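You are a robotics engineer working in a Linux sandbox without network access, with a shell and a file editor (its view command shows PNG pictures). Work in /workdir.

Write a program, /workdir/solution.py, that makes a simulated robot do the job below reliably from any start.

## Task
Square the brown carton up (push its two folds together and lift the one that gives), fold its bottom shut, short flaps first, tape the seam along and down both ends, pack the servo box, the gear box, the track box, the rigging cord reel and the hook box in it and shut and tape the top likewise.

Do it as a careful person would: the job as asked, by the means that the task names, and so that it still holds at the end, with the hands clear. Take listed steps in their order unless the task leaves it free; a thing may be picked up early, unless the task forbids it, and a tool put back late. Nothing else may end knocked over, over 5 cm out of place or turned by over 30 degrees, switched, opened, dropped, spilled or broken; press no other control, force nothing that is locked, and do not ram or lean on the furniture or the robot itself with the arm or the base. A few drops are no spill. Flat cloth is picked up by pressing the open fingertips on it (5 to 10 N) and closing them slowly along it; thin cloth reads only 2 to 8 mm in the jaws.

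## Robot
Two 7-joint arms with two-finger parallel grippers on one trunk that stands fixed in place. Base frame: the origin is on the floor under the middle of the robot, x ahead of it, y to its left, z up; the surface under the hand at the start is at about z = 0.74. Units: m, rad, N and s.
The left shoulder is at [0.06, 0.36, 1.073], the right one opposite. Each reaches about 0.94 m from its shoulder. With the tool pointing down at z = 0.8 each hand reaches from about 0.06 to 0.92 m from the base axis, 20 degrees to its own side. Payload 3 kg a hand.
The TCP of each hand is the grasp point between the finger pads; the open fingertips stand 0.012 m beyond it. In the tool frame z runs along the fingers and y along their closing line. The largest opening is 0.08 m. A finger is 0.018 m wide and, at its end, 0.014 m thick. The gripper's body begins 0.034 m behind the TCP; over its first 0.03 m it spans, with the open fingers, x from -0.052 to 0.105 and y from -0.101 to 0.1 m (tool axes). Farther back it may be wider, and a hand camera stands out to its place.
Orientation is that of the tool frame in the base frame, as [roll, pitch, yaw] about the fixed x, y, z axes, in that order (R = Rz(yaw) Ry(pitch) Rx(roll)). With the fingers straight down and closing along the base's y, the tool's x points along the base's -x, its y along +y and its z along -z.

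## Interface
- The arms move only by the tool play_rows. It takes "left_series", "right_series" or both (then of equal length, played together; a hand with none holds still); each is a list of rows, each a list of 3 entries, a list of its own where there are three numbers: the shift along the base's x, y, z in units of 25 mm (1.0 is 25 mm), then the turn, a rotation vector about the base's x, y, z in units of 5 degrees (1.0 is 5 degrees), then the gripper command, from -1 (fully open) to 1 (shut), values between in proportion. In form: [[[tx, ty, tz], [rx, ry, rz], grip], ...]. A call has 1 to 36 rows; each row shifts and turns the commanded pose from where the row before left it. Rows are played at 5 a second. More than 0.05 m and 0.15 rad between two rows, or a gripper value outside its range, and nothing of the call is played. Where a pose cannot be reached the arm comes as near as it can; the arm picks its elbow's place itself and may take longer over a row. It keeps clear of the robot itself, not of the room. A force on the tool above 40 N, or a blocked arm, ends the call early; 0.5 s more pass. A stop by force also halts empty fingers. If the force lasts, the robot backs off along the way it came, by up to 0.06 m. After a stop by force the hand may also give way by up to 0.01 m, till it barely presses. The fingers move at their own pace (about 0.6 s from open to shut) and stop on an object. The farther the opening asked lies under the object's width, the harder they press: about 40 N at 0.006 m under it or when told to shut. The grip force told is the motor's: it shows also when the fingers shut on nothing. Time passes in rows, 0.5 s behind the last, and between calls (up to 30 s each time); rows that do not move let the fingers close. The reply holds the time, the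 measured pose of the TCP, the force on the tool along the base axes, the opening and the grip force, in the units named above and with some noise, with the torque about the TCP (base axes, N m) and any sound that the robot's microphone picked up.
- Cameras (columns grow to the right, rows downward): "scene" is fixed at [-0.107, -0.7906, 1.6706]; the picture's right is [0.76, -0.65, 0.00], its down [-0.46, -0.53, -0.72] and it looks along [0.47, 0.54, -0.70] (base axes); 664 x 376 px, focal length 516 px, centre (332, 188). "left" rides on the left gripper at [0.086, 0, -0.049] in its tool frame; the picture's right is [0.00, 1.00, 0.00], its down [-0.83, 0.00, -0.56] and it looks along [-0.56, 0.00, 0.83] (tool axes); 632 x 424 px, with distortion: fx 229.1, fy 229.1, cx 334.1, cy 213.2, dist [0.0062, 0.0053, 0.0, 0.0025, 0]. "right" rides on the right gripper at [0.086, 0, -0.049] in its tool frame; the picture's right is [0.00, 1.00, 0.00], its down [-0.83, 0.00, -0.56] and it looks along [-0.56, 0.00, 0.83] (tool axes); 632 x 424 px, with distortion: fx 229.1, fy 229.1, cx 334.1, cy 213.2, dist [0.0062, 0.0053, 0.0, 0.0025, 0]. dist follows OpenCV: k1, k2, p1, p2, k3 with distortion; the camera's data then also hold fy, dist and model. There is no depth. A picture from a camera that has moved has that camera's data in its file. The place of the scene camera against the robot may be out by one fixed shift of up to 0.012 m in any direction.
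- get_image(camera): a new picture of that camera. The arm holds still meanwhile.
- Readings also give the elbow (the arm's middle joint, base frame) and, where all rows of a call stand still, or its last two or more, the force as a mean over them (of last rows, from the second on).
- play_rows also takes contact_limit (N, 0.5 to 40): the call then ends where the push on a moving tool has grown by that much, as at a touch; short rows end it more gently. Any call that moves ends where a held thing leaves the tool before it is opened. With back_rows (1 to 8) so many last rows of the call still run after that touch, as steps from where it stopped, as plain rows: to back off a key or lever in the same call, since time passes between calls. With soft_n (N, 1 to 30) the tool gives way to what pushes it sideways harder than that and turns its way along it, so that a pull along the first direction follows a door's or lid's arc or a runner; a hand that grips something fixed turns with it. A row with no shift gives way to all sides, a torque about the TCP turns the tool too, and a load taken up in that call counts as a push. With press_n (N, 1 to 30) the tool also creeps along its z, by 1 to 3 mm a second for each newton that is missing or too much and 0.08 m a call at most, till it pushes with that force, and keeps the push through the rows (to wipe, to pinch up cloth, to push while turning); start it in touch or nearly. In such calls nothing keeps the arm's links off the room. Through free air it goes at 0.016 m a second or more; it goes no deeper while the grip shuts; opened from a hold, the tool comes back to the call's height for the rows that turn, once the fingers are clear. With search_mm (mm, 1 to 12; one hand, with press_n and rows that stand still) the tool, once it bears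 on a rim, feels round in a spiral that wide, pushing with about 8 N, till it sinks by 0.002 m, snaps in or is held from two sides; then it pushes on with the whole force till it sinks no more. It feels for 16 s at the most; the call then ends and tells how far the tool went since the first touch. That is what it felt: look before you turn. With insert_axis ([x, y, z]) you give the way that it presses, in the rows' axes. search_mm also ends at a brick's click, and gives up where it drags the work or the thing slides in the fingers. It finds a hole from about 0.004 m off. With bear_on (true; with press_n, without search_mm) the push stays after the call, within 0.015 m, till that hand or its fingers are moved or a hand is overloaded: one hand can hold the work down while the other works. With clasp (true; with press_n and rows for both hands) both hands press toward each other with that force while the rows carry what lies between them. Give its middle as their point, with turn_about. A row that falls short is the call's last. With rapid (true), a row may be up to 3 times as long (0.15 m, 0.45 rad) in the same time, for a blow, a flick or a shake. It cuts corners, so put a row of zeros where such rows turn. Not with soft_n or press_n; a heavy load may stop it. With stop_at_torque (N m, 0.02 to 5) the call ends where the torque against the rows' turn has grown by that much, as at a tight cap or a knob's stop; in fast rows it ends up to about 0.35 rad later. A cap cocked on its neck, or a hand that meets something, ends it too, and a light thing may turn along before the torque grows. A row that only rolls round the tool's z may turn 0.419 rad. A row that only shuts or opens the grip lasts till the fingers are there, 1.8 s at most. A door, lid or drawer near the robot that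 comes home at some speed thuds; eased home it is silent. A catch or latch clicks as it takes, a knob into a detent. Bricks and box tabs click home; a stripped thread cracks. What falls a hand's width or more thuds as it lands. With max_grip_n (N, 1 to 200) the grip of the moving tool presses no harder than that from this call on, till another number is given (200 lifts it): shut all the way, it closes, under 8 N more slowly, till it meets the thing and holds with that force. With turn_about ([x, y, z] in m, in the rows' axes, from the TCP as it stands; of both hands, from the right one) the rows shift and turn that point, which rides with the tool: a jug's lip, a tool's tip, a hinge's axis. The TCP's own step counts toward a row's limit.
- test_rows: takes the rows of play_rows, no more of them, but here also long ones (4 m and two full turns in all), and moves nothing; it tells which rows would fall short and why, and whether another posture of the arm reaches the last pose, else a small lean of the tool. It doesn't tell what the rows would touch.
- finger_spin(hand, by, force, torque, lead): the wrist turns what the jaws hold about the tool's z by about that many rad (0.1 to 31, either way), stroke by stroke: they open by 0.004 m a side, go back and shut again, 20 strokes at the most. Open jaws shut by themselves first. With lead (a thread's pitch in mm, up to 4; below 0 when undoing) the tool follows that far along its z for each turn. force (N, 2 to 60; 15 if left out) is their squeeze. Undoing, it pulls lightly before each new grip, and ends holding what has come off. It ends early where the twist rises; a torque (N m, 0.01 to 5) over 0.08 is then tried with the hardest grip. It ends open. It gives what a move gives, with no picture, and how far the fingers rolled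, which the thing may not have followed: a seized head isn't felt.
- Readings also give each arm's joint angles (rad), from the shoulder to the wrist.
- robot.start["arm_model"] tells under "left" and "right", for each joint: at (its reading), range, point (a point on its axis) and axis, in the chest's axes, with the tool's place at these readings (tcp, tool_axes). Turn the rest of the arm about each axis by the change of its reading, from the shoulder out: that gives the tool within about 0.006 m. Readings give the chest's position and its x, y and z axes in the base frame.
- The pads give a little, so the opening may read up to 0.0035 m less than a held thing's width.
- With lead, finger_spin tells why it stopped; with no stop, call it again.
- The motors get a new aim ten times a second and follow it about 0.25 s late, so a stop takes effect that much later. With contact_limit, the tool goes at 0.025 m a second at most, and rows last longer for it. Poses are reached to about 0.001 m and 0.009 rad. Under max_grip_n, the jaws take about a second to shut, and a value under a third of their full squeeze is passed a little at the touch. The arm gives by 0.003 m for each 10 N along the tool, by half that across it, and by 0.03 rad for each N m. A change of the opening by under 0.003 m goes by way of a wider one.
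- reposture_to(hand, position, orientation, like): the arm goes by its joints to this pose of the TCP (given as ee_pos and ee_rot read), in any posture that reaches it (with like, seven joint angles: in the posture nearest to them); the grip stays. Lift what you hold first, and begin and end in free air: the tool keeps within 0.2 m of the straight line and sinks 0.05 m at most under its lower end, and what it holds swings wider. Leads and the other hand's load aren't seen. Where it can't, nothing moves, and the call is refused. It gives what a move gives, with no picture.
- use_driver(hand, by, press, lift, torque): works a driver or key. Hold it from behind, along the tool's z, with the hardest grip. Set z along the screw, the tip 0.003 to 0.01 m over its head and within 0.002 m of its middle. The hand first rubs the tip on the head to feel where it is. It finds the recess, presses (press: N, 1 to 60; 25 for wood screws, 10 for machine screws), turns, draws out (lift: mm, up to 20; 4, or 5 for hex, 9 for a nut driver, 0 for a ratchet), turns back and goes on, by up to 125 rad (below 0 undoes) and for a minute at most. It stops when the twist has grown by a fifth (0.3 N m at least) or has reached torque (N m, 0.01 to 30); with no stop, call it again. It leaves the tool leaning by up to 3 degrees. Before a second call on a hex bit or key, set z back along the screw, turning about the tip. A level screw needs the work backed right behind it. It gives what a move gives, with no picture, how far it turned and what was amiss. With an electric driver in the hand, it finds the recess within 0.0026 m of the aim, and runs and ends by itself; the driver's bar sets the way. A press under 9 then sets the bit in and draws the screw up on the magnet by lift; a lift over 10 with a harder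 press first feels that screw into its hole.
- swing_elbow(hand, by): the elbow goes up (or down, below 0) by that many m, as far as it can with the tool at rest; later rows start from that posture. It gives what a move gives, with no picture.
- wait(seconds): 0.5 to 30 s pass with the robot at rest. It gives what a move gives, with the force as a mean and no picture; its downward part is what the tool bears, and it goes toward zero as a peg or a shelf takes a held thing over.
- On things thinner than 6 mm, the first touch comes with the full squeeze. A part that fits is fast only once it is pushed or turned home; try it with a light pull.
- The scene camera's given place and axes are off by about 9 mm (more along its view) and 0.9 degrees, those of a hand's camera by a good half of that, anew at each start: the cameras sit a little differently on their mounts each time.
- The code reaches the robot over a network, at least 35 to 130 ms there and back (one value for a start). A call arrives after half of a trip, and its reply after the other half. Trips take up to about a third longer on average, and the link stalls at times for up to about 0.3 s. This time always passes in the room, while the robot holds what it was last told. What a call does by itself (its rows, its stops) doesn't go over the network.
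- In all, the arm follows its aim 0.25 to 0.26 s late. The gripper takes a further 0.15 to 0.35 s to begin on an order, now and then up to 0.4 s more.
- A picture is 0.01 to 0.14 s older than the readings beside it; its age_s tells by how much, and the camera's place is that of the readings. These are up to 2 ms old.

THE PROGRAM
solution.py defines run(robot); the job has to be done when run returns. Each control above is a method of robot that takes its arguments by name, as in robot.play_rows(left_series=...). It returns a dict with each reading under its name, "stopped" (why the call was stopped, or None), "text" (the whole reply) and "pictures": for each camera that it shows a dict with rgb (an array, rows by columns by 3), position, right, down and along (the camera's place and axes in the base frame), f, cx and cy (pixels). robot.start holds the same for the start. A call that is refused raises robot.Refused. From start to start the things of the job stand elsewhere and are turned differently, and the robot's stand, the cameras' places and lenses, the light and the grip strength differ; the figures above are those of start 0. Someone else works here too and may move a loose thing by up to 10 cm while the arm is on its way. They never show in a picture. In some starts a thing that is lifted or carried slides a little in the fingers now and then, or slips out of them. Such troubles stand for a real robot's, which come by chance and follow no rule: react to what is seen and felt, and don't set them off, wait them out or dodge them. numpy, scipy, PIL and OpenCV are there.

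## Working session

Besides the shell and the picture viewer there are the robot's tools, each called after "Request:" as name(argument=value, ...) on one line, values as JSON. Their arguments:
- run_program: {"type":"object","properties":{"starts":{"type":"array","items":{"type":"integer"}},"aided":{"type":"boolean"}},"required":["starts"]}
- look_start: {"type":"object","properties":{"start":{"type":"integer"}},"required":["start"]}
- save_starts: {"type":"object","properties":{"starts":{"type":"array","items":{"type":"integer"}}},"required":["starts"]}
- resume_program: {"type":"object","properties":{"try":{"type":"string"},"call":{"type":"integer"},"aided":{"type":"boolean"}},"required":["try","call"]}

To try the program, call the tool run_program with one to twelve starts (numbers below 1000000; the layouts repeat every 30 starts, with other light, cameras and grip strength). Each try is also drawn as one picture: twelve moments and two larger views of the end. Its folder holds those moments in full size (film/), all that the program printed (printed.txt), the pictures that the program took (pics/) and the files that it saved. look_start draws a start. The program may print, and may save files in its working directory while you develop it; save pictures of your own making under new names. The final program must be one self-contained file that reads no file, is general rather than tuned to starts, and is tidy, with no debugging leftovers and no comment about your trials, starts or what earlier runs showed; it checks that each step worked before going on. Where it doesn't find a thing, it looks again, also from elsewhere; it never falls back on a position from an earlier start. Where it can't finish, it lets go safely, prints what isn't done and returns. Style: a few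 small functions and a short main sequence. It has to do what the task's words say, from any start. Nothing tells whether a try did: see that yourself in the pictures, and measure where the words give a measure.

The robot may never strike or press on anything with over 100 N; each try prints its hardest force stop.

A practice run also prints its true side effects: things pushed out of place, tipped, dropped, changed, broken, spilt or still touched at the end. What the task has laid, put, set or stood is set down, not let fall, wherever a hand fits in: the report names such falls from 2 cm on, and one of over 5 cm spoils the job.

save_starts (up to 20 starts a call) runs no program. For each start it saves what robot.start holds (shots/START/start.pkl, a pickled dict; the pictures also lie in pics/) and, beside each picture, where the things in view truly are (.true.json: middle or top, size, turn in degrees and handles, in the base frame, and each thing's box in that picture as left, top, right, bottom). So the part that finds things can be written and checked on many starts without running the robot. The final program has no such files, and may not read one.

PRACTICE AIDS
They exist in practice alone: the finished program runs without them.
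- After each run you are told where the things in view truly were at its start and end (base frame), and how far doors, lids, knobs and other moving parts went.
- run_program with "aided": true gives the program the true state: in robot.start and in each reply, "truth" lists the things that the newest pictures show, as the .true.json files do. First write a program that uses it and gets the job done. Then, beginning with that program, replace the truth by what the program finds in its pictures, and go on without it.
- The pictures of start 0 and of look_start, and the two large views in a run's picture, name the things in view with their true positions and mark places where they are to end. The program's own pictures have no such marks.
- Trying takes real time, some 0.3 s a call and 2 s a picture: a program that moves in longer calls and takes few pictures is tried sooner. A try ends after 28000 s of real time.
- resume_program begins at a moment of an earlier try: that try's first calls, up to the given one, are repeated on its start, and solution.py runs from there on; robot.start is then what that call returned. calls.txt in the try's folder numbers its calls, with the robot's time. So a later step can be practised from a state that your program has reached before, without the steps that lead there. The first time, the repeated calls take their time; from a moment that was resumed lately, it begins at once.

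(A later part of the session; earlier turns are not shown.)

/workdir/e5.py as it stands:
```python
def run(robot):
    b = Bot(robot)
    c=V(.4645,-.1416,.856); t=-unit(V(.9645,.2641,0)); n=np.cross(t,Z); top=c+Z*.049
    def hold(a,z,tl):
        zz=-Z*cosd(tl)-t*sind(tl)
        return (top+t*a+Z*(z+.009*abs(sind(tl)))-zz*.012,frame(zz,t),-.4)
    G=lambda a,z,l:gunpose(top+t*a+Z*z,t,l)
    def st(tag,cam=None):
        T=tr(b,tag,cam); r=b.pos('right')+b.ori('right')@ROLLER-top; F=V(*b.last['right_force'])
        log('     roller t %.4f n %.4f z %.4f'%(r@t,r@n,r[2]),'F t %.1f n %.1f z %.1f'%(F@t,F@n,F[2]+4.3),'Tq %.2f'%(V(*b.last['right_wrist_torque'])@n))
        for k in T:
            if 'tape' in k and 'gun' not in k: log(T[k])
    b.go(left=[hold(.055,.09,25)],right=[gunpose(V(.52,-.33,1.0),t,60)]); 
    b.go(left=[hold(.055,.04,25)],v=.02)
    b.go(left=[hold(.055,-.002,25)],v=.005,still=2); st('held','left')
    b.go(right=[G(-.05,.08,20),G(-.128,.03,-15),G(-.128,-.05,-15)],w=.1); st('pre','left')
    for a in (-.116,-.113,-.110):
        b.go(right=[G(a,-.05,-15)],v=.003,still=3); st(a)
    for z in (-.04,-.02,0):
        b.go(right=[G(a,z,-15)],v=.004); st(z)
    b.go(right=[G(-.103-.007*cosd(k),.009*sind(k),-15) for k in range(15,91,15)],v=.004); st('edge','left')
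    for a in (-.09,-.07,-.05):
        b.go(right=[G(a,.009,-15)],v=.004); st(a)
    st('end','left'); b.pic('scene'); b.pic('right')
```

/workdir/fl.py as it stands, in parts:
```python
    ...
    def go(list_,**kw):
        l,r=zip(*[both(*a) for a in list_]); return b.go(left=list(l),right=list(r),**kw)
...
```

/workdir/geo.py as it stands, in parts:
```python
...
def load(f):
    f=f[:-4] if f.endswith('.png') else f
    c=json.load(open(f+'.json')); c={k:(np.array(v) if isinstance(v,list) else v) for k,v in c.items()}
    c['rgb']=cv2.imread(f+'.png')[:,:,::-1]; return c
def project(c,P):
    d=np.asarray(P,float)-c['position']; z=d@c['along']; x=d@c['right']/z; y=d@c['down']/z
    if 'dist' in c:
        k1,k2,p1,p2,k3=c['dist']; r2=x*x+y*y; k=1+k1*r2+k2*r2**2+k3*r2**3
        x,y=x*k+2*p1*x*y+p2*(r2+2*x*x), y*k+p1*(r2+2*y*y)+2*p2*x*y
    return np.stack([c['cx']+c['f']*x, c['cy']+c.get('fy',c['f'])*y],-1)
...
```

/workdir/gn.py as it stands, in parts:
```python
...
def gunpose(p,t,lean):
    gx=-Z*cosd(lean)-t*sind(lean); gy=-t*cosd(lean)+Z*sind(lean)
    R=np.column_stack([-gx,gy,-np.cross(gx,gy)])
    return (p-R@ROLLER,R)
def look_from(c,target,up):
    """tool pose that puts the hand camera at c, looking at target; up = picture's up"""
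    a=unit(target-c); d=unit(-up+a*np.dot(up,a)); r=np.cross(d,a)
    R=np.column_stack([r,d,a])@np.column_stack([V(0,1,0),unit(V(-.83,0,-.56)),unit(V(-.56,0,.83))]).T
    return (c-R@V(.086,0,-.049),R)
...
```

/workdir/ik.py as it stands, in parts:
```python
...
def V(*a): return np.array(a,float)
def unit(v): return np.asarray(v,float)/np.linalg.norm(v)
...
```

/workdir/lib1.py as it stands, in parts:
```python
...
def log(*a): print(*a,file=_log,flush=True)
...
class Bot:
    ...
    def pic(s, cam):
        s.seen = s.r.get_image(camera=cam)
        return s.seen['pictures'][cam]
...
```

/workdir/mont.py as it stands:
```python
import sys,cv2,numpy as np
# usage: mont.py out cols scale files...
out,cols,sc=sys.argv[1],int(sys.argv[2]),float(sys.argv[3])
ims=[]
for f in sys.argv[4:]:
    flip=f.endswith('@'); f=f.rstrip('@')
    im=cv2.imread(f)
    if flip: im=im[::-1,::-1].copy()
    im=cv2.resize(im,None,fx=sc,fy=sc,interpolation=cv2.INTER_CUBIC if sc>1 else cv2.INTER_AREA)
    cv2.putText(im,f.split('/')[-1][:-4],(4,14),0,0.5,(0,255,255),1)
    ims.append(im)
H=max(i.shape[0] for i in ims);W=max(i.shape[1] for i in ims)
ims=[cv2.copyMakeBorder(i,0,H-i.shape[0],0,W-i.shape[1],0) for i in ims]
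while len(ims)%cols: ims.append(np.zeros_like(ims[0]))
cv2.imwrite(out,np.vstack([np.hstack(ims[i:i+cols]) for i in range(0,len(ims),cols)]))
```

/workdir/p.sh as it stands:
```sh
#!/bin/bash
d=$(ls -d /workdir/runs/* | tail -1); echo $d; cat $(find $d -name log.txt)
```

```bash
cd /workdir && ./p.sh; d=$(ls -d runs/* | tail -1); tail -3 $d/calls.txt; python mont.py v/m.png 2 1.2 $(ls $d/pics/*.png | tail -6)
```

```text
/workdir/runs/028_start3
[held] t=216.8 [0.446, -0.074, 0.856] -165.0 90 bB=86 bW=90 fB=87 fT=0 lB=89 rB=89 rT=-0 rW=90 | FL [0.6, -0.4, 10.7] FR [-0.4, 0.9, -4.6]
     roller t -0.0043 n -0.1974 z 0.0963 F t 0.1 n 1.0 z -0.3 Tq 0.30
[pre] t=220.7 [0.446, -0.073, 0.856] -165.0 90 bB=87 bW=90 fB=88 fT=1 lB=90 rB=90 rT=-0 rW=90 | FL [0.5, 0.7, 10.3] FR [0.3, 0.4, -4.0]
     roller t -0.1291 n 0.0002 z -0.0492 F t -0.4 n 0.3 z 0.3 Tq 0.01
[-0.116] t=222.7 [0.446, -0.073, 0.856] -165.0 90 bB=87 bW=90 fB=88 fT=1 lB=90 rB=90 rT=-0 rW=90 | FL [0.7, -0.2, 9.9] FR [0.8, 0.8, -4.0]
     roller t -0.1171 n -0.0010 z -0.0487 F t -1.0 n 0.6 z 0.3 Tq -0.01
[-0.113] t=224.1 [0.446, -0.073, 0.856] -165.0 90 bB=87 bW=90 fB=88 fT=1 lB=90 rB=90 rT=-0 rW=90 | FL [0.4, -1.0, 8.8] FR [0.5, 0.5, -3.8]
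     roller t -0.1139 n -0.0011 z -0.0489 F t -0.6 n 0.4 z 0.5 Tq 0.02
[-0.11] t=225.5 [0.446, -0.073, 0.856] -165.0 90 bB=87 bW=90 fB=88 fT=1 lB=90 rB=90 rT=-0 rW=90 | FL [-0.2, 0.3, 9.0] FR [1.6, 0.5, -4.2]
     roller t -0.1133 n -0.0007 z -0.0500 F t -1.7 n 0.1 z 0.1 Tq -0.34
[-0.04] t=226.6 [0.446, -0.073, 0.856] -165.0 90 bB=87 bW=90 fB=88 fT=1 lB=90 rB=90 rT=-0 rW=90 | FL [-0.3, -0.7, 8.9] FR [2.5, 0.1, -3.9]
     roller t -0.1134 n -0.0013 z -0.0401 F t -2.4 n -0.6 z 0.4 Tq -0.42
[-0.02] t=228.2 [0.446, -0.073, 0.856] -165.0 90 bB=87 bW=90 fB=88 fT=1 lB=90 rB=90 rT=-0 rW=90 | FL [0.4, -1.3, 8.6] FR [2.1, 0.8, -4.3]
     roller t -0.1131 n -0.0020 z -0.0205 F t -2.2 n 0.2 z 0.0 Tq -0.34
[0] t=229.8 [0.446, -0.073, 0.856] -165.0 90 bB=87 bW=90 fB=88 fT=1 lB=90 rB=90 rT=-0 rW=90 | FL [0.0, -0.3, 8.9] FR [1.3, 0.0, -4.1]
     roller t -0.1124 n -0.0020 z 0.0007 F t -1.3 n -0.3 z 0.2 Tq -0.11
[edge] t=231.6 [0.446, -0.073, 0.856] -165.0 90 bB=87 bW=90 fB=88 fT=1 lB=90 rB=90 rT=-0 rW=90 | FL [0.5, 0.4, 8.3] FR [0.3, 0.6, -4.1]
     roller t -0.1051 n -0.0011 z 0.0098 F t -0.4 n 0.5 z 0.2 Tq -0.13
TXT ['heard: rip']
[-0.09] t=233.0 [0.444, -0.074, 0.856] -165.0 90 bB=89 bW=90 fB=90 fT=1 lB=90 rB=90 rT=-0 rW=90 | FL [-3.7, -0.3, 6.3] FR [8.5, 2.0, -0.8]
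     roller t -0.1010 n -0.0018 z 0.0091 F t -8.7 n -0.3 z 3.5 Tq -1.19
[-0.07] t=234.6 [0.431, -0.078, 0.856] -167.0 90 bB=90 bW=90 fB=90 lB=90 lW=90 rB=90 rT=-0 rW=90 | FL [-3.5, -0.6, 3.7] FR [8.0, 1.8, 4.3]
     roller t -0.0791 n -0.0025 z 0.0118 F t -8.2 n -0.4 z 8.6 Tq -0.96
[-0.05] t=236.1 [0.417, -0.081, 0.856] -168.0 90 bB=90 bW=90 fB=90 lB=90 lW=90 rB=90 rT=-0 rW=90 | FL [-4.0, -0.6, 5.2] FR [11.0, 2.5, 6.8]
     roller t -0.0613 n -0.0030 z 0.0122 F t -11.3 n -0.5 z 11.1 Tq -1.26
[end] t=236.1 [0.417, -0.081, 0.856] -168.0 90 bB=90 bW=90 fB=90 lB=90 lW=90 rB=90 rT=-0 rW=90 | FL [-4.0, -0.6, 5.2] FR [11.0, 2.5, 6.8]
     roller t -0.0613 n -0.0030 z 0.0122 F t -11.3 n -0.5 z 11.1 Tq -1.26
94 236.2 s get_image
95 236.3 s get_image
96 236.3 s get_image
```

View /workdir/v/m.png

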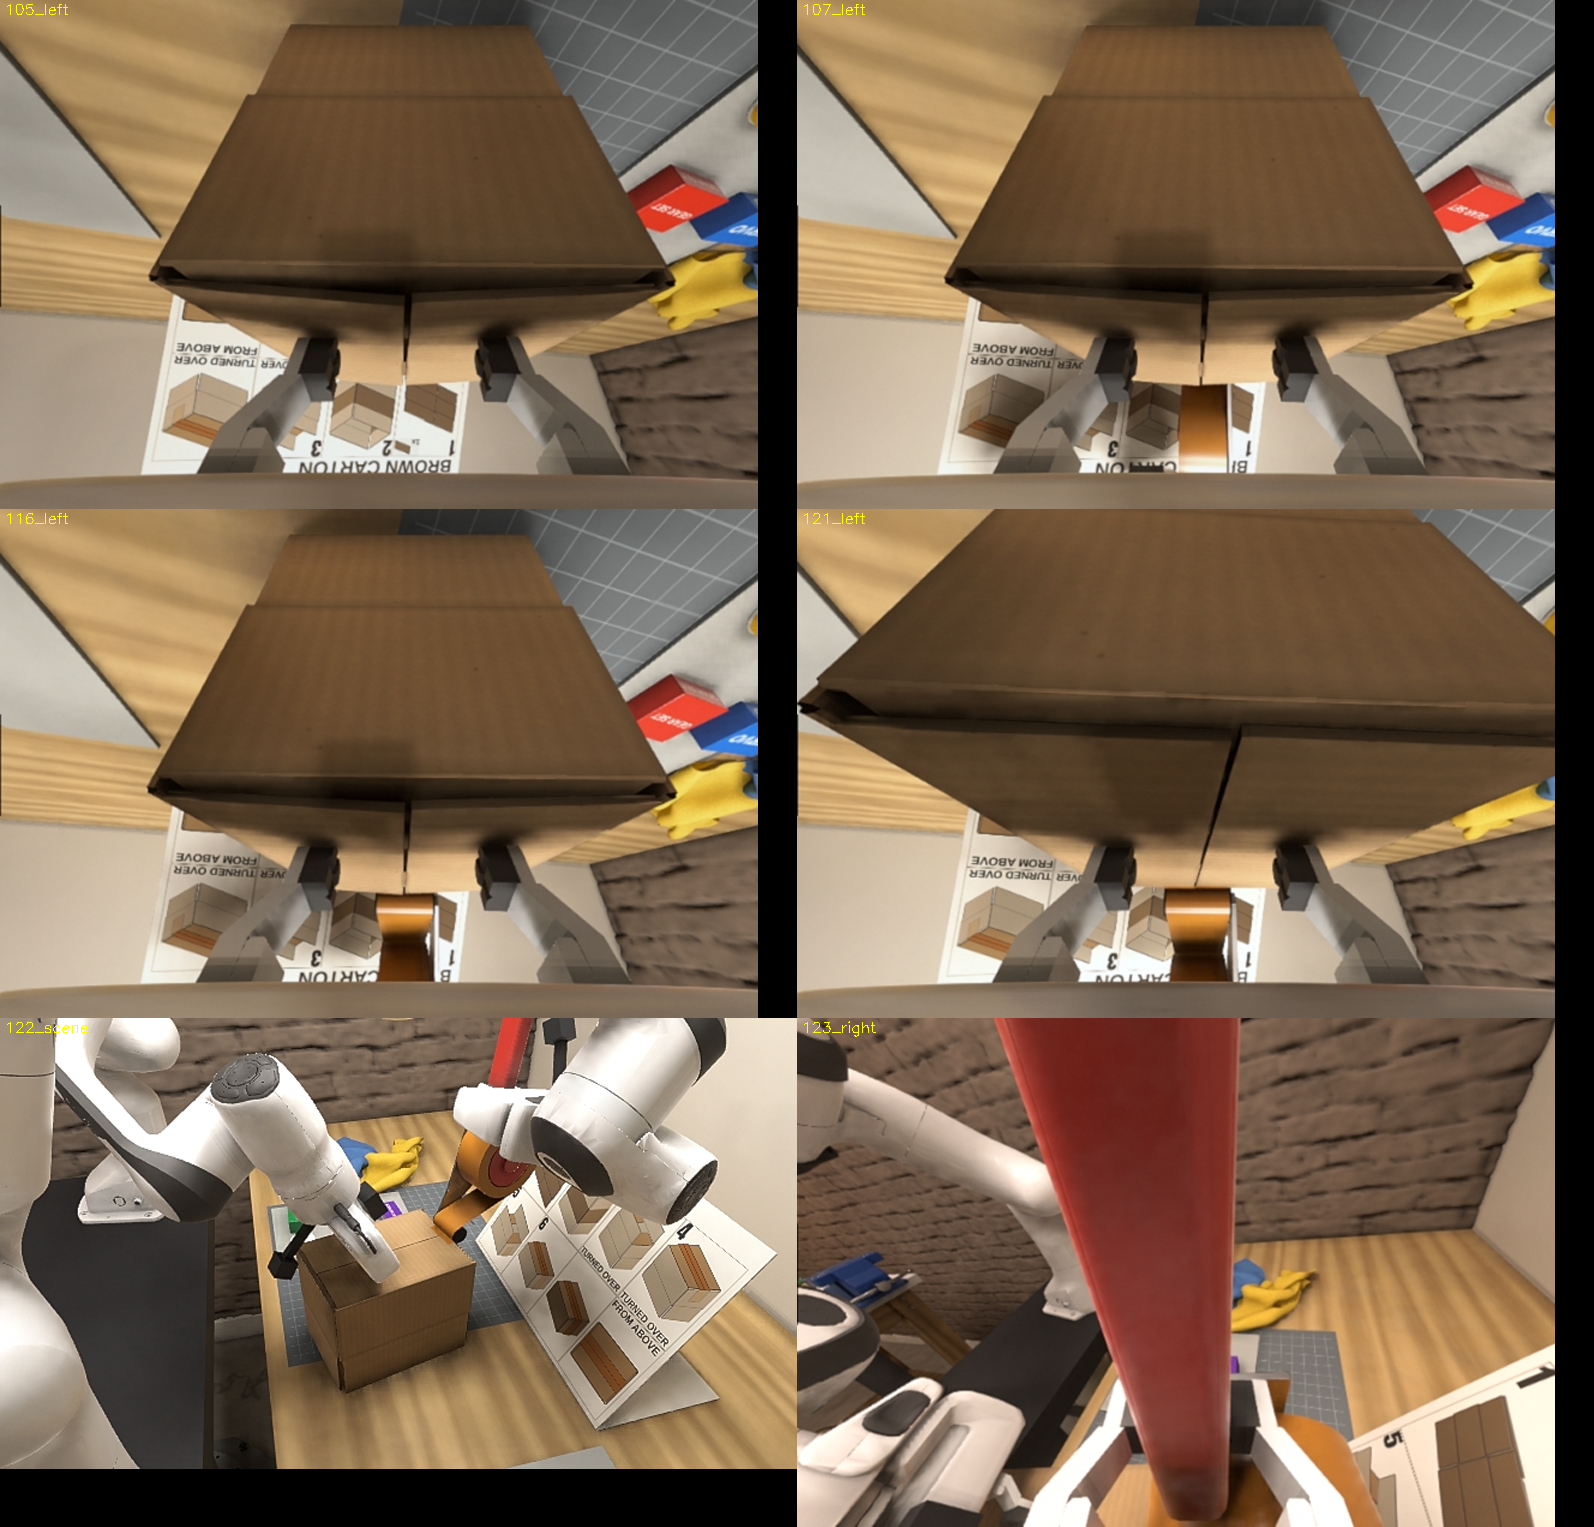

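```bash
cd /workdir && python -c "
import cv2,numpy as np
a=cv2.imread('runs/028_start3/pics/122_scene.png')[110:260,320:470]
b=cv2.imread('runs/028_start3/pics/121_left.png')[270:420,260:410][::-1,::-1]
f=lambda i:cv2.resize(i,None,fx=5,fy=5,interpolation=cv2.INTER_CUBIC)
cv2.imwrite('v/a.png',np.hstack([f(a),f(b)]))"; ls runs/028_start3/film
```

```text
00_149s.png
01_157s.png
02_166s.png
03_176s.png
04_186s.png
05_196s.png
06_208s.png
07_210s.png
08_223s.png
09_235s.png
10_236s.png
11_236s.png
```

View /workdir/v/a.png

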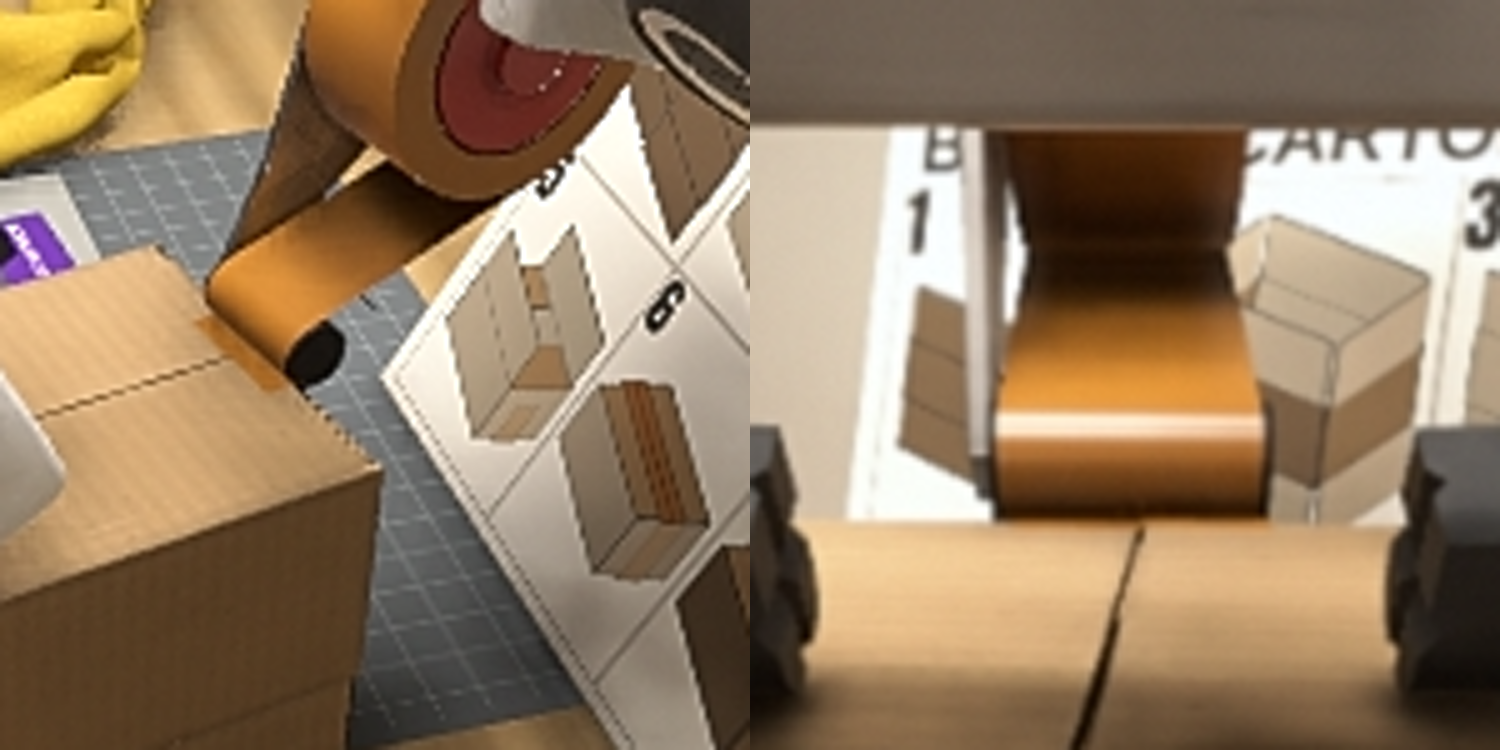

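View /workdir/runs/028_start3/film.png

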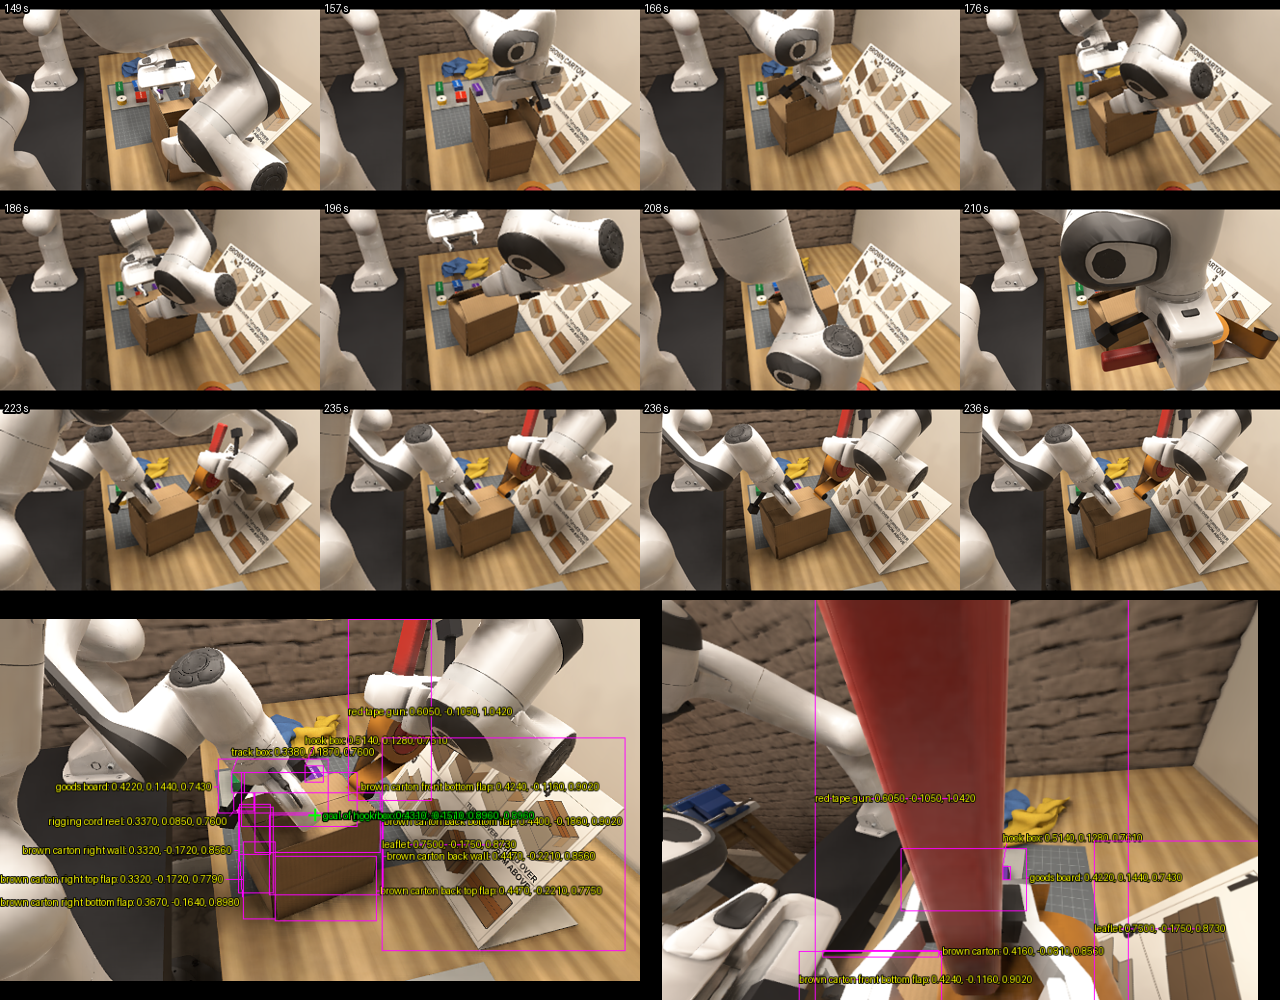

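```bash
cd /workdir && cat > t3.py <<'E'
from geo import *
from ik import V,unit,Z,X,rot
np.set_printoptions(precision=4,suppress=True)
c=load('runs/028_start3/pics/123_right.png')
R=np.column_stack([c['right'],c['down'],c['along']])@np.column_stack([V(0,1,0),unit(V(-.83,0,-.56)),unit(V(-.56,0,.83))]).T
p=c['position']-R@V(.086,0,-.049); print(p,R)
print((V(.605,-.105,1.042)-p)@R, p+R@V(-.19,-.036,-.002))
s=load('runs/028_start3/pics/122_scene.png')
t=-unit(V(.2,.042,0)); n=np.cross(t,Z); top=V(.432,-.151,.9035)
f=lambda P:(project(s,P)-V(320,110))*5
print('corner',f(top-t*.1-n*.07),f(top-t*.1+n*.07),'seam',f(top-t*.1))
for a,z in ((-.1,.012),(-.1085,.0085),(-.112,.004),(-.12,.01)): print(a,z,f(top+t*a+Z*z-n*.025))
E
python t3.py
```

```text
[ 0.5959 -0.1063  1.0939] [[ 0.2044  0.943  -0.2625]
 [ 0.0621  0.2551  0.9648]
 [ 0.977  -0.2135 -0.0064]]
[-0.0487  0.02   -0.0009] [ 0.5236 -0.1292  0.9159]
corner [401.5538 480.2971] [189.4209 265.5003] seam [288.5549 365.8792]
-0.1 0.012 [329.7484 376.2447]
-0.1085 0.0085 [350.5637 377.9597]
-0.112 0.004 [358.3267 385.9605]
-0.12 0.01 [379.8505 365.3528]
```

```bash
cd /workdir && python - <<'E'
s=open('e5.py').read()
i=s.index("    b.go(left=[hold(.055,.09,25)]")
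s=s[:i].replace('Z*.049','Z*.0475')+'''    b.go(left=[hold(.065,.09,30)],right=[gunpose(V(.52,-.33,1.0),t,60)]); 
    b.go(left=[hold(.065,.04,30)],v=.02)
    b.go(left=[hold(.065,-.006,30)],v=.005,still=2); st('held')
    b.go(right=[G(-.05,.08,20),G(-.128,.03,-15),G(-.128,-.05,-15)],w=.1)
    for a in (-.112,-.107):
        b.go(right=[G(a,-.05,-15)],v=.003,still=3); st(a)
    for z in (-.04,-.03,-.015,0):
        b.go(right=[G(a,z,-15)],v=.004); st(z)
    b.go(right=[G(-.11,.008,-10),G(-.106,.014,0)],v=.004); st('edge')
    b.go(right=[G(-.098,.013,5),G(-.095,.009,5)],v=.004); st('edge2','scene')
    for a in (-.085,-.07,-.05,-.03):
        b.go(right=[G(a,.009,5)],v=.004); st(a)
    st('end','left'); b.pic('scene')
'''
open('e5.py','w').write(s)
E
./mk.sh lib1.py sq.py fl.py gn.py bx.py e5.py
```

```text
(no output)
```

Request:
resume_program(try="027_start3", call=76, aided=true)

```text
start 3: the program ran to its end; ended at 242 s after 19 calls; force stops 0; side effects: kit carton back bottom is still touched; kit carton front bottom is still touched; parcel gun is still touched; picture: runs/029_start3/film.png
truly, at the start (base frame, m): brown carton middle [0.478, -0.088, 0.742], turned -89.0 degrees; servo box middle [0.428, 0.194, 0.759], turned -87.0 degrees; brown carton inside top [0.438, -0.088, 0.813], turned -89.0 degrees; gear box middle [0.427, 0.094, 0.758], turned -96.0 degrees; track box middle [0.338, 0.187, 0.76], turned -94.0 degrees; rigging cord reel middle [0.337, 0.085, 0.76], turned 89.0 degrees; hook box middle [0.514, 0.128, 0.761], turned -85.0 degrees; brown carton back wall middle [0.479, -0.228, 0.751], turned to 178.0 degrees (shut 90.0, open 0.0); yellow duster middle [0.585, 0.359, 0.756]; brown carton back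 top flap middle [0.56, -0.227, 0.751], turned to 0.0 degrees (shut 90.0, open 0.0); blue bench towel middle [0.445, 0.39, 0.756]; brown carton right wall middle [0.479, -0.258, 0.744], turned to 2.0 degrees (shut 90.0, open 0.0); brown carton right top flap middle [0.557, -0.257, 0.744], turned to -0.0 degrees (shut 90.0, open 0.0); goods board middle [0.422, 0.144, 0.743], turned -91.0 degrees; brown carton back bottom flap middle [0.398, -0.228, 0.751], turned to 0.0 degrees (shut 90.0, open 0.0); brown carton right bottom flap middle [0.402, -0.258, 0.744], turned to -0.0 degrees (shut 90.0, open 0.0)
truly, at the end (base frame, m): brown carton middle [0.446, -0.073, 0.856], turned -165.0 degrees; servo box middle [0.428, 0.194, 0.759], turned -87.0 degrees; brown carton inside top [0.465, -0.143, 0.896], turned -165.0 degrees; gear box middle [0.427, 0.094, 0.758], turned -96.0 degrees; rigging cord reel middle [0.337, 0.085, 0.76], turned 89.0 degrees; hook box middle [0.514, 0.128, 0.761], turned -85.0 degrees; brown carton right bottom flap middle [0.401, -0.16, 0.898], turned to 90.0 degrees (shut 90.0, open 0.0); brown carton right wall middle [0.366, -0.169, 0.856], turned to 89.9 degrees (shut 90.0, open 0.0); red tape gun middle [0.534, -0.123, 1.061], turned 19.0 degrees; brown carton back bottom flap middle [0.474, -0.178, 0.902], turned to 90.3 degrees (shut 90.0, open 0.0); brown carton front bottom flap middle [0.456, -0.108, 0.902], turned to 90.3 degrees (shut 90.0, open 0.0); brown carton back wall middle [0.483, -0.212, 0.856], turned to 90.1 degrees (shut 90.0, open 0.0); brown carton right top flap middle [0.366, -0.169, 0.779], turned to -0.0 degrees (shut 90.0, open 0.0); brown carton back top flap middle [0.483, -0.212, 0.775], turned to 0.9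 degrees (shut 90.0, open 0.0); brown carton front top flap middle [0.447, -0.073, 0.775], turned to 0.3 degrees (shut 90.0, open 0.0); goods board middle [0.422, 0.144, 0.743], turned -91.0 degrees
truly, parts that move: brown carton back wall turns from 90 (shut) to 0 (open) degrees: 178 at the start, 90.1 to 178 on the way, 90.1 at the end; brown carton back top flap turns from 90 (shut) to 0 (open) degrees: 0 at the start, 0 to 1 on the way, 0.9 at the end; brown carton right wall turns from 90 (shut) to 0 (open) degrees: 2 at the start, 2 to 89.9 on the way, 89.9 at the end; brown carton right top flap turns from 90 (shut) to 0 (open) degrees: -0 at the start, -0 to -0 on the way, -0 at the end; brown carton back bottom flap turns from 90 (shut) to 0 (open) degrees: 0 at the start, 0 to 90.3 on the way, 90.3 at the end; brown carton right bottom flap turns from 90 (shut) to 0 (open) degrees: -0 at the start, -0 to 90 on the way, 90 at the end; brown carton front bottom flap turns from 90 (shut) to 0 (open) degrees: 44.9 at the start, 44.9 to 90.3 on the way, 90.3 at the end; brown carton left bottom flap turns from 90 (shut) to 0 (open) degrees: 86.5 at the start, 86.5 to 90 on the way, 90 at the end
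```

```bash
cd /workdir && ./p.sh | sed 's/ [lr][BTW]=[-0-9]*//g; s/ [bf][TW]=[-0-9]*//g'; d=$(ls -d runs/* | tail -1); tail -1 $d/calls.txt; python mont.py v/m.png 2 1.2 $(ls $d/pics/*.png | tail -2)
```

```text
/workdir/runs/029_start3
[held] t=217.1 [0.447, -0.073, 0.856] -165.0 90 bB=90 fB=90 | FL [-0.2, -0.3, 14.4] FR [0.9, -0.5, -4.0]
     roller t -0.0043 n -0.1980 z 0.0978 F t -0.7 n -0.7 z 0.3 Tq 0.29
[-0.112] t=223.2 [0.447, -0.073, 0.856] -165.0 90 bB=90 fB=90 | FL [-0.2, -0.1, 15.3] FR [0.4, 0.7, -4.0]
     roller t -0.1139 n 0.0002 z -0.0489 F t -0.6 n 0.6 z 0.3 Tq 0.02
[-0.107] t=224.8 [0.447, -0.073, 0.856] -165.0 90 bB=90 fB=90 | FL [-0.9, 0.2, 15.4] FR [4.7, 1.5, -4.4]
     roller t -0.1129 n -0.0004 z -0.0507 F t -4.9 n 0.2 z -0.1 Tq -0.73
TXT ['heard: rip']
[-0.04] t=225.9 [0.447, -0.073, 0.856] -165.0 90 bB=90 fB=90 | FL [-0.5, 0.3, 15.2] FR [4.4, 0.8, -4.3]
     roller t -0.1127 n -0.0003 z -0.0408 F t -4.5 n -0.4 z 0.0 Tq -0.82
TXT ['heard: rip']
[-0.03] t=227.1 [0.446, -0.073, 0.857] -165.0 90 bB=90 fB=90 | FL [-0.9, -0.1, 14.5] FR [5.2, 1.8, -4.6]
     roller t -0.1122 n -0.0006 z -0.0304 F t -5.5 n 0.4 z -0.3 Tq -0.91
[-0.015] t=228.5 [0.446, -0.073, 0.857] -165.0 90 bB=90 fB=90 | FL [-1.5, -0.7, 14.8] FR [4.4, 0.8, -3.9]
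     roller t -0.1125 n -0.0012 z -0.0165 F t -4.5 n -0.4 z 0.4 Tq -0.78
TXT ['heard: rip']
[0] t=229.8 [0.446, -0.073, 0.856] -165.0 90 bB=90 fB=90 | FL [-0.4, -1.3, 14.2] FR [3.9, 1.2, -3.7]
     roller t -0.1124 n -0.0005 z -0.0011 F t -4.1 n 0.1 z 0.6 Tq -0.66
[edge] t=233.4 [0.446, -0.073, 0.856] -165.0 90 bB=90 fB=90 | FL [-0.4, -0.3, 15.4] FR [0.3, -0.3, -4.7]
     roller t -0.1054 n -0.0007 z 0.0149 F t -0.2 n -0.4 z -0.4 Tq 0.09
TXT ['heard: rip']
[edge2] t=235.8 [0.447, -0.073, 0.856] -165.0 90 bB=90 fB=90 | FL [-0.1, 0.2, 14.2] FR [2.2, 1.1, 2.3]
     roller t -0.0989 n -0.0005 z 0.0123 F t -2.4 n 0.5 z 6.6 Tq -0.34
[-0.085] t=237.0 [0.447, -0.073, 0.856] -165.0 90 bB=90 fB=90 | FL [-0.9, -1.0, 14.3] FR [1.4, 0.8, 6.1]
     roller t -0.0869 n -0.0011 z 0.0136 F t -1.6 n 0.4 z 10.4 Tq 0.01
TXT ['heard: rip']
[-0.07] t=238.4 [0.447, -0.073, 0.856] -165.0 90 bB=90 fB=90 | FL [-0.2, -0.8, 14.3] FR [1.1, 0.3, 7.3]
     roller t -0.0721 n -0.0010 z 0.0136 F t -1.1 n -0.0 z 11.6 Tq -0.03
TXT ['heard: rip']
[-0.05] t=240.0 [0.446, -0.073, 0.856] -165.0 90 bB=90 fB=90 | FL [-0.3, -0.3, 14.7] FR [1.6, 0.6, 9.1]
     roller t -0.0523 n -0.0008 z 0.0136 F t -1.7 n 0.2 z 13.4 Tq -0.02
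TXT ['heard: rip']
[-0.03] t=241.6 [0.446, -0.073, 0.856] -165.0 90 bB=90 fB=90 | FL [0.0, 0.1, 14.3] FR [2.5, 0.4, 9.4]
     roller t -0.0318 n -0.0009 z 0.0137 F t -2.5 n -0.3 z 13.7 Tq -0.02
[end] t=241.6 [0.446, -0.073, 0.856] -165.0 90 bB=90 fB=90 | FL [0.0, 0.1, 14.3] FR [2.5, 0.4, 9.4]
     roller t -0.0318 n -0.0009 z 0.0137 F t -2.5 n -0.3 z 13.7 Tq -0.02
95 241.7 s get_image
```

View /workdir/v/m.png

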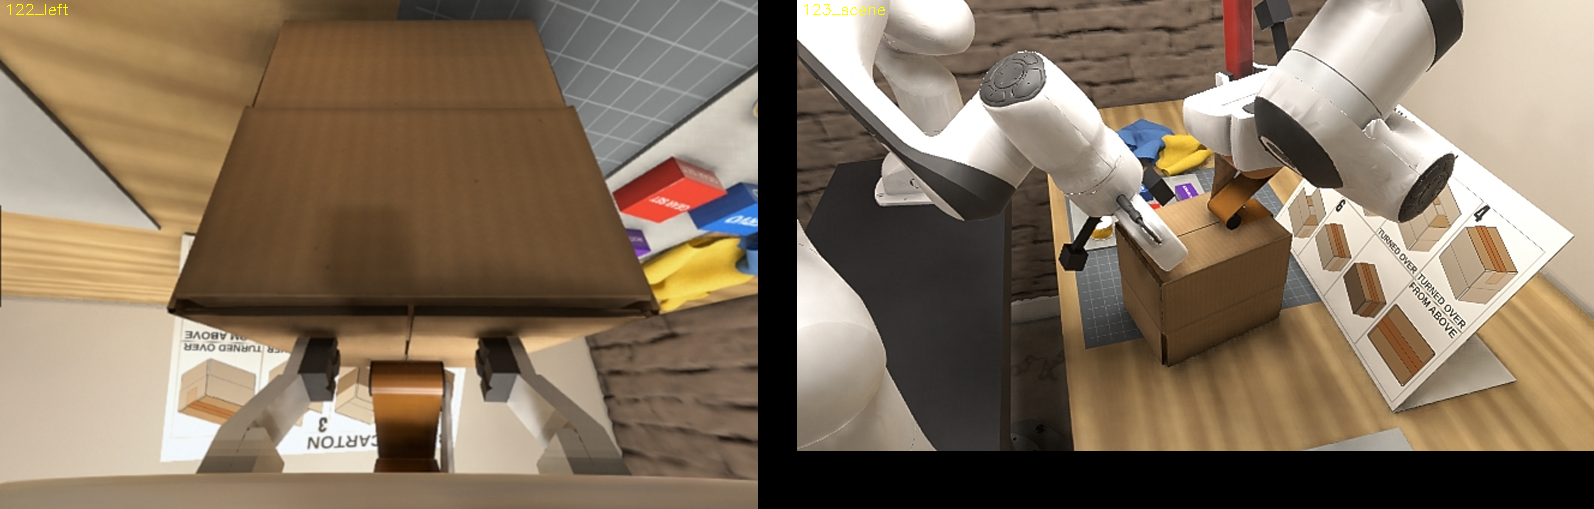

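```bash
cd /workdir && python - <<'E'
s=open('e5.py').read()
i=s.index("    b.go(left=[hold(.065,.09,30)]")
open('e5h.py','w').write(s[:i])
s=s[:i]+'''    b.cmd['right']=G(-.03,.009,5)
    b.go(left=[hold(.065,.03,30)],v=.01); st('let go')
    p,R,g=hold(.03,.12,20); b.go(left=[hold(.065,.06,30),(p+n*.25,R,g)])
    for a,l in ((0,15),(.03,25),(.06,35),(.085,45)):
        b.go(right=[G(a,.007,l)],v=.006); st(a)
    b.go(left=[hold(-.055,.06,10),hold(-.055,.01,10)]); b.go(left=[hold(-.055,-.006,10)],v=.005); st('back','left')
    b.go(right=[G(.098,.007,50),G(.106,.005,55),G(.109,-.002,55),G(.108,-.01,55)],v=.003); st('edge')
    for z in (-.025,-.04,-.05):
        b.go(right=[G(.108,z,55)],v=.004); st(z,'scene' if z<-.045 else None)
    for l in (45,40,35,30,25):
        b.go(right=[G(.108,-.05,l)],w=.04); st(l,'scene' if l==30 else None)
    b.go(right=[G(.13,-.05,25)],v=.004); st('out','scene')
    b.go(right=[G(.17,-.03,35)],v=.008); st('out','scene')
    b.go(left=[hold(-.055,.1,10)],v=.02); st('free','scene')
    b.go(right=[G(.17,.08,35),gunpose(V(.45,-.4,1.0),t,60)]); 
    b.go(left=[look_from(top+Z*.16-t*.2,top-t*.05,t)]); st('look','left');b.pic('scene')
'''
open('e6.py','w').write(s)
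E
cat > p.sh <<'E'
#!/bin/bash
d=$(ls -d /workdir/runs/* | tail -1); echo $d; cat $(find $d -name log.txt) | sed "$1"; tail -1 $d/calls.txt; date
E
./mk.sh lib1.py sq.py fl.py gn.py bx.py e6.py
```

```text
(no output)
```

Request:
resume_program(try="029_start3", call=95, aided=true)

```text
start 3: the program ran to its end; ended at 281 s after 30 calls; force stops 0; side effects: parcel gun is still touched; picture: runs/030_start3/film.png
truly, at the start (base frame, m): brown carton middle [0.478, -0.088, 0.742], turned -89.0 degrees; servo box middle [0.428, 0.194, 0.759], turned -87.0 degrees; brown carton inside top [0.438, -0.088, 0.813], turned -89.0 degrees; gear box middle [0.427, 0.094, 0.758], turned -96.0 degrees; track box middle [0.338, 0.187, 0.76], turned -94.0 degrees; rigging cord reel middle [0.337, 0.085, 0.76], turned 89.0 degrees; hook box middle [0.514, 0.128, 0.761], turned -85.0 degrees; brown carton back wall middle [0.479, -0.228, 0.751], turned to 178.0 degrees (shut 90.0, open 0.0); yellow duster middle [0.585, 0.359, 0.756]; brown carton back top flap middle [0.56, -0.227, 0.751], turned to 0.0 degrees (shut 90.0, open 0.0); blue bench towel middle [0.445, 0.39, 0.756]; brown carton right wall middle [0.479, -0.258, 0.744], turned to 2.0 degrees (shut 90.0, open 0.0); brown carton right top flap middle [0.557, -0.257, 0.744], turned to -0.0 degrees (shut 90.0, open 0.0); goods board middle [0.422, 0.144, 0.743], turned -91.0 degrees; brown carton back bottom flap middle [0.398, -0.228, 0.751], turned to 0.0 degrees (shut 90.0, open 0.0); brown carton right bottom flap middle [0.402, -0.258, 0.744], turned to -0.0 degrees (shut 90.0, open 0.0)
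truly, at the end (base frame, m): brown carton middle [0.474, -0.087, 0.856], turned -166.0 degrees; servo box middle [0.428, 0.194, 0.759], turned -87.0 degrees; brown carton inside top [0.491, -0.157, 0.896], turned -166.0 degrees; gear box middle [0.427, 0.094, 0.758], turned -96.0 degrees; track box middle [0.338, 0.187, 0.76], turned -94.0 degrees; rigging cord reel middle [0.337, 0.085, 0.76], turned 89.0 degrees; hook box middle [0.514, 0.128, 0.761], turned -85.0 degrees; red tape gun middle [0.277, -0.203, 1.024], turned -16.0 degrees; brown carton left bottom flap middle [0.556, -0.142, 0.898], turned to 90.0 degrees (shut 90.0, open 0.0); brown carton left wall middle [0.59, -0.133, 0.856], turned to 89.9 degrees (shut 90.0, open 0.0); brown carton front bottom flap middle [0.483, -0.122, 0.902], turned to 90.3 degrees (shut 90.0, open 0.0); brown carton back bottom flap middle [0.5, -0.192, 0.902], turned to 90.3 degrees (shut 90.0, open 0.0); brown carton right bottom flap middle [0.427, -0.172, 0.898], turned to 90.0 degrees (shut 90.0, open 0.0); brown carton back wall middle [0.508, -0.227, 0.856], turned to 90.1 degrees (shut 90.0, open 0.0); leaflet middle [0.75, -0.175, 0.873], turned -90.0 degrees; brown carton right wall middle [0.392, -0.181, 0.856], turned to 89.9 degrees (shut 90.0, open 0.0)
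truly, parts that move: brown carton back wall turns from 90 (shut) to 0 (open) degrees: 178 at the start, 90.1 to 178 on the way, 90.1 at the end; brown carton back top flap turns from 90 (shut) to 0 (open) degrees: 0 at the start, 0 to 3.5 on the way, 3.5 at the end; brown carton right wall turns from 90 (shut) to 0 (open) degrees: 2 at the start, 2 to 89.9 on the way, 89.9 at the end; brown carton right top flap turns from 90 (shut) to 0 (open) degrees: -0 at the start, -0 to 1.1 on the way, 1.1 at the end; brown carton back bottom flap turns from 90 (shut) to 0 (open) degrees: 0 at the start, 0 to 90.4 on the way, 90.3 at the end; brown carton right bottom flap turns from 90 (shut) to 0 (open) degrees: -0 at the start, -0 to 90 on the way, 90 at the end; brown carton front bottom flap turns from 90 (shut) to 0 (open) degrees: 44.9 at the start, 44.9 to 90.3 on the way, 90.3 at the end; brown carton left bottom flap turns from 90 (shut) to 0 (open) degrees: 86.5 at the start, 86.5 to 90 on the way, 90 at the end
```

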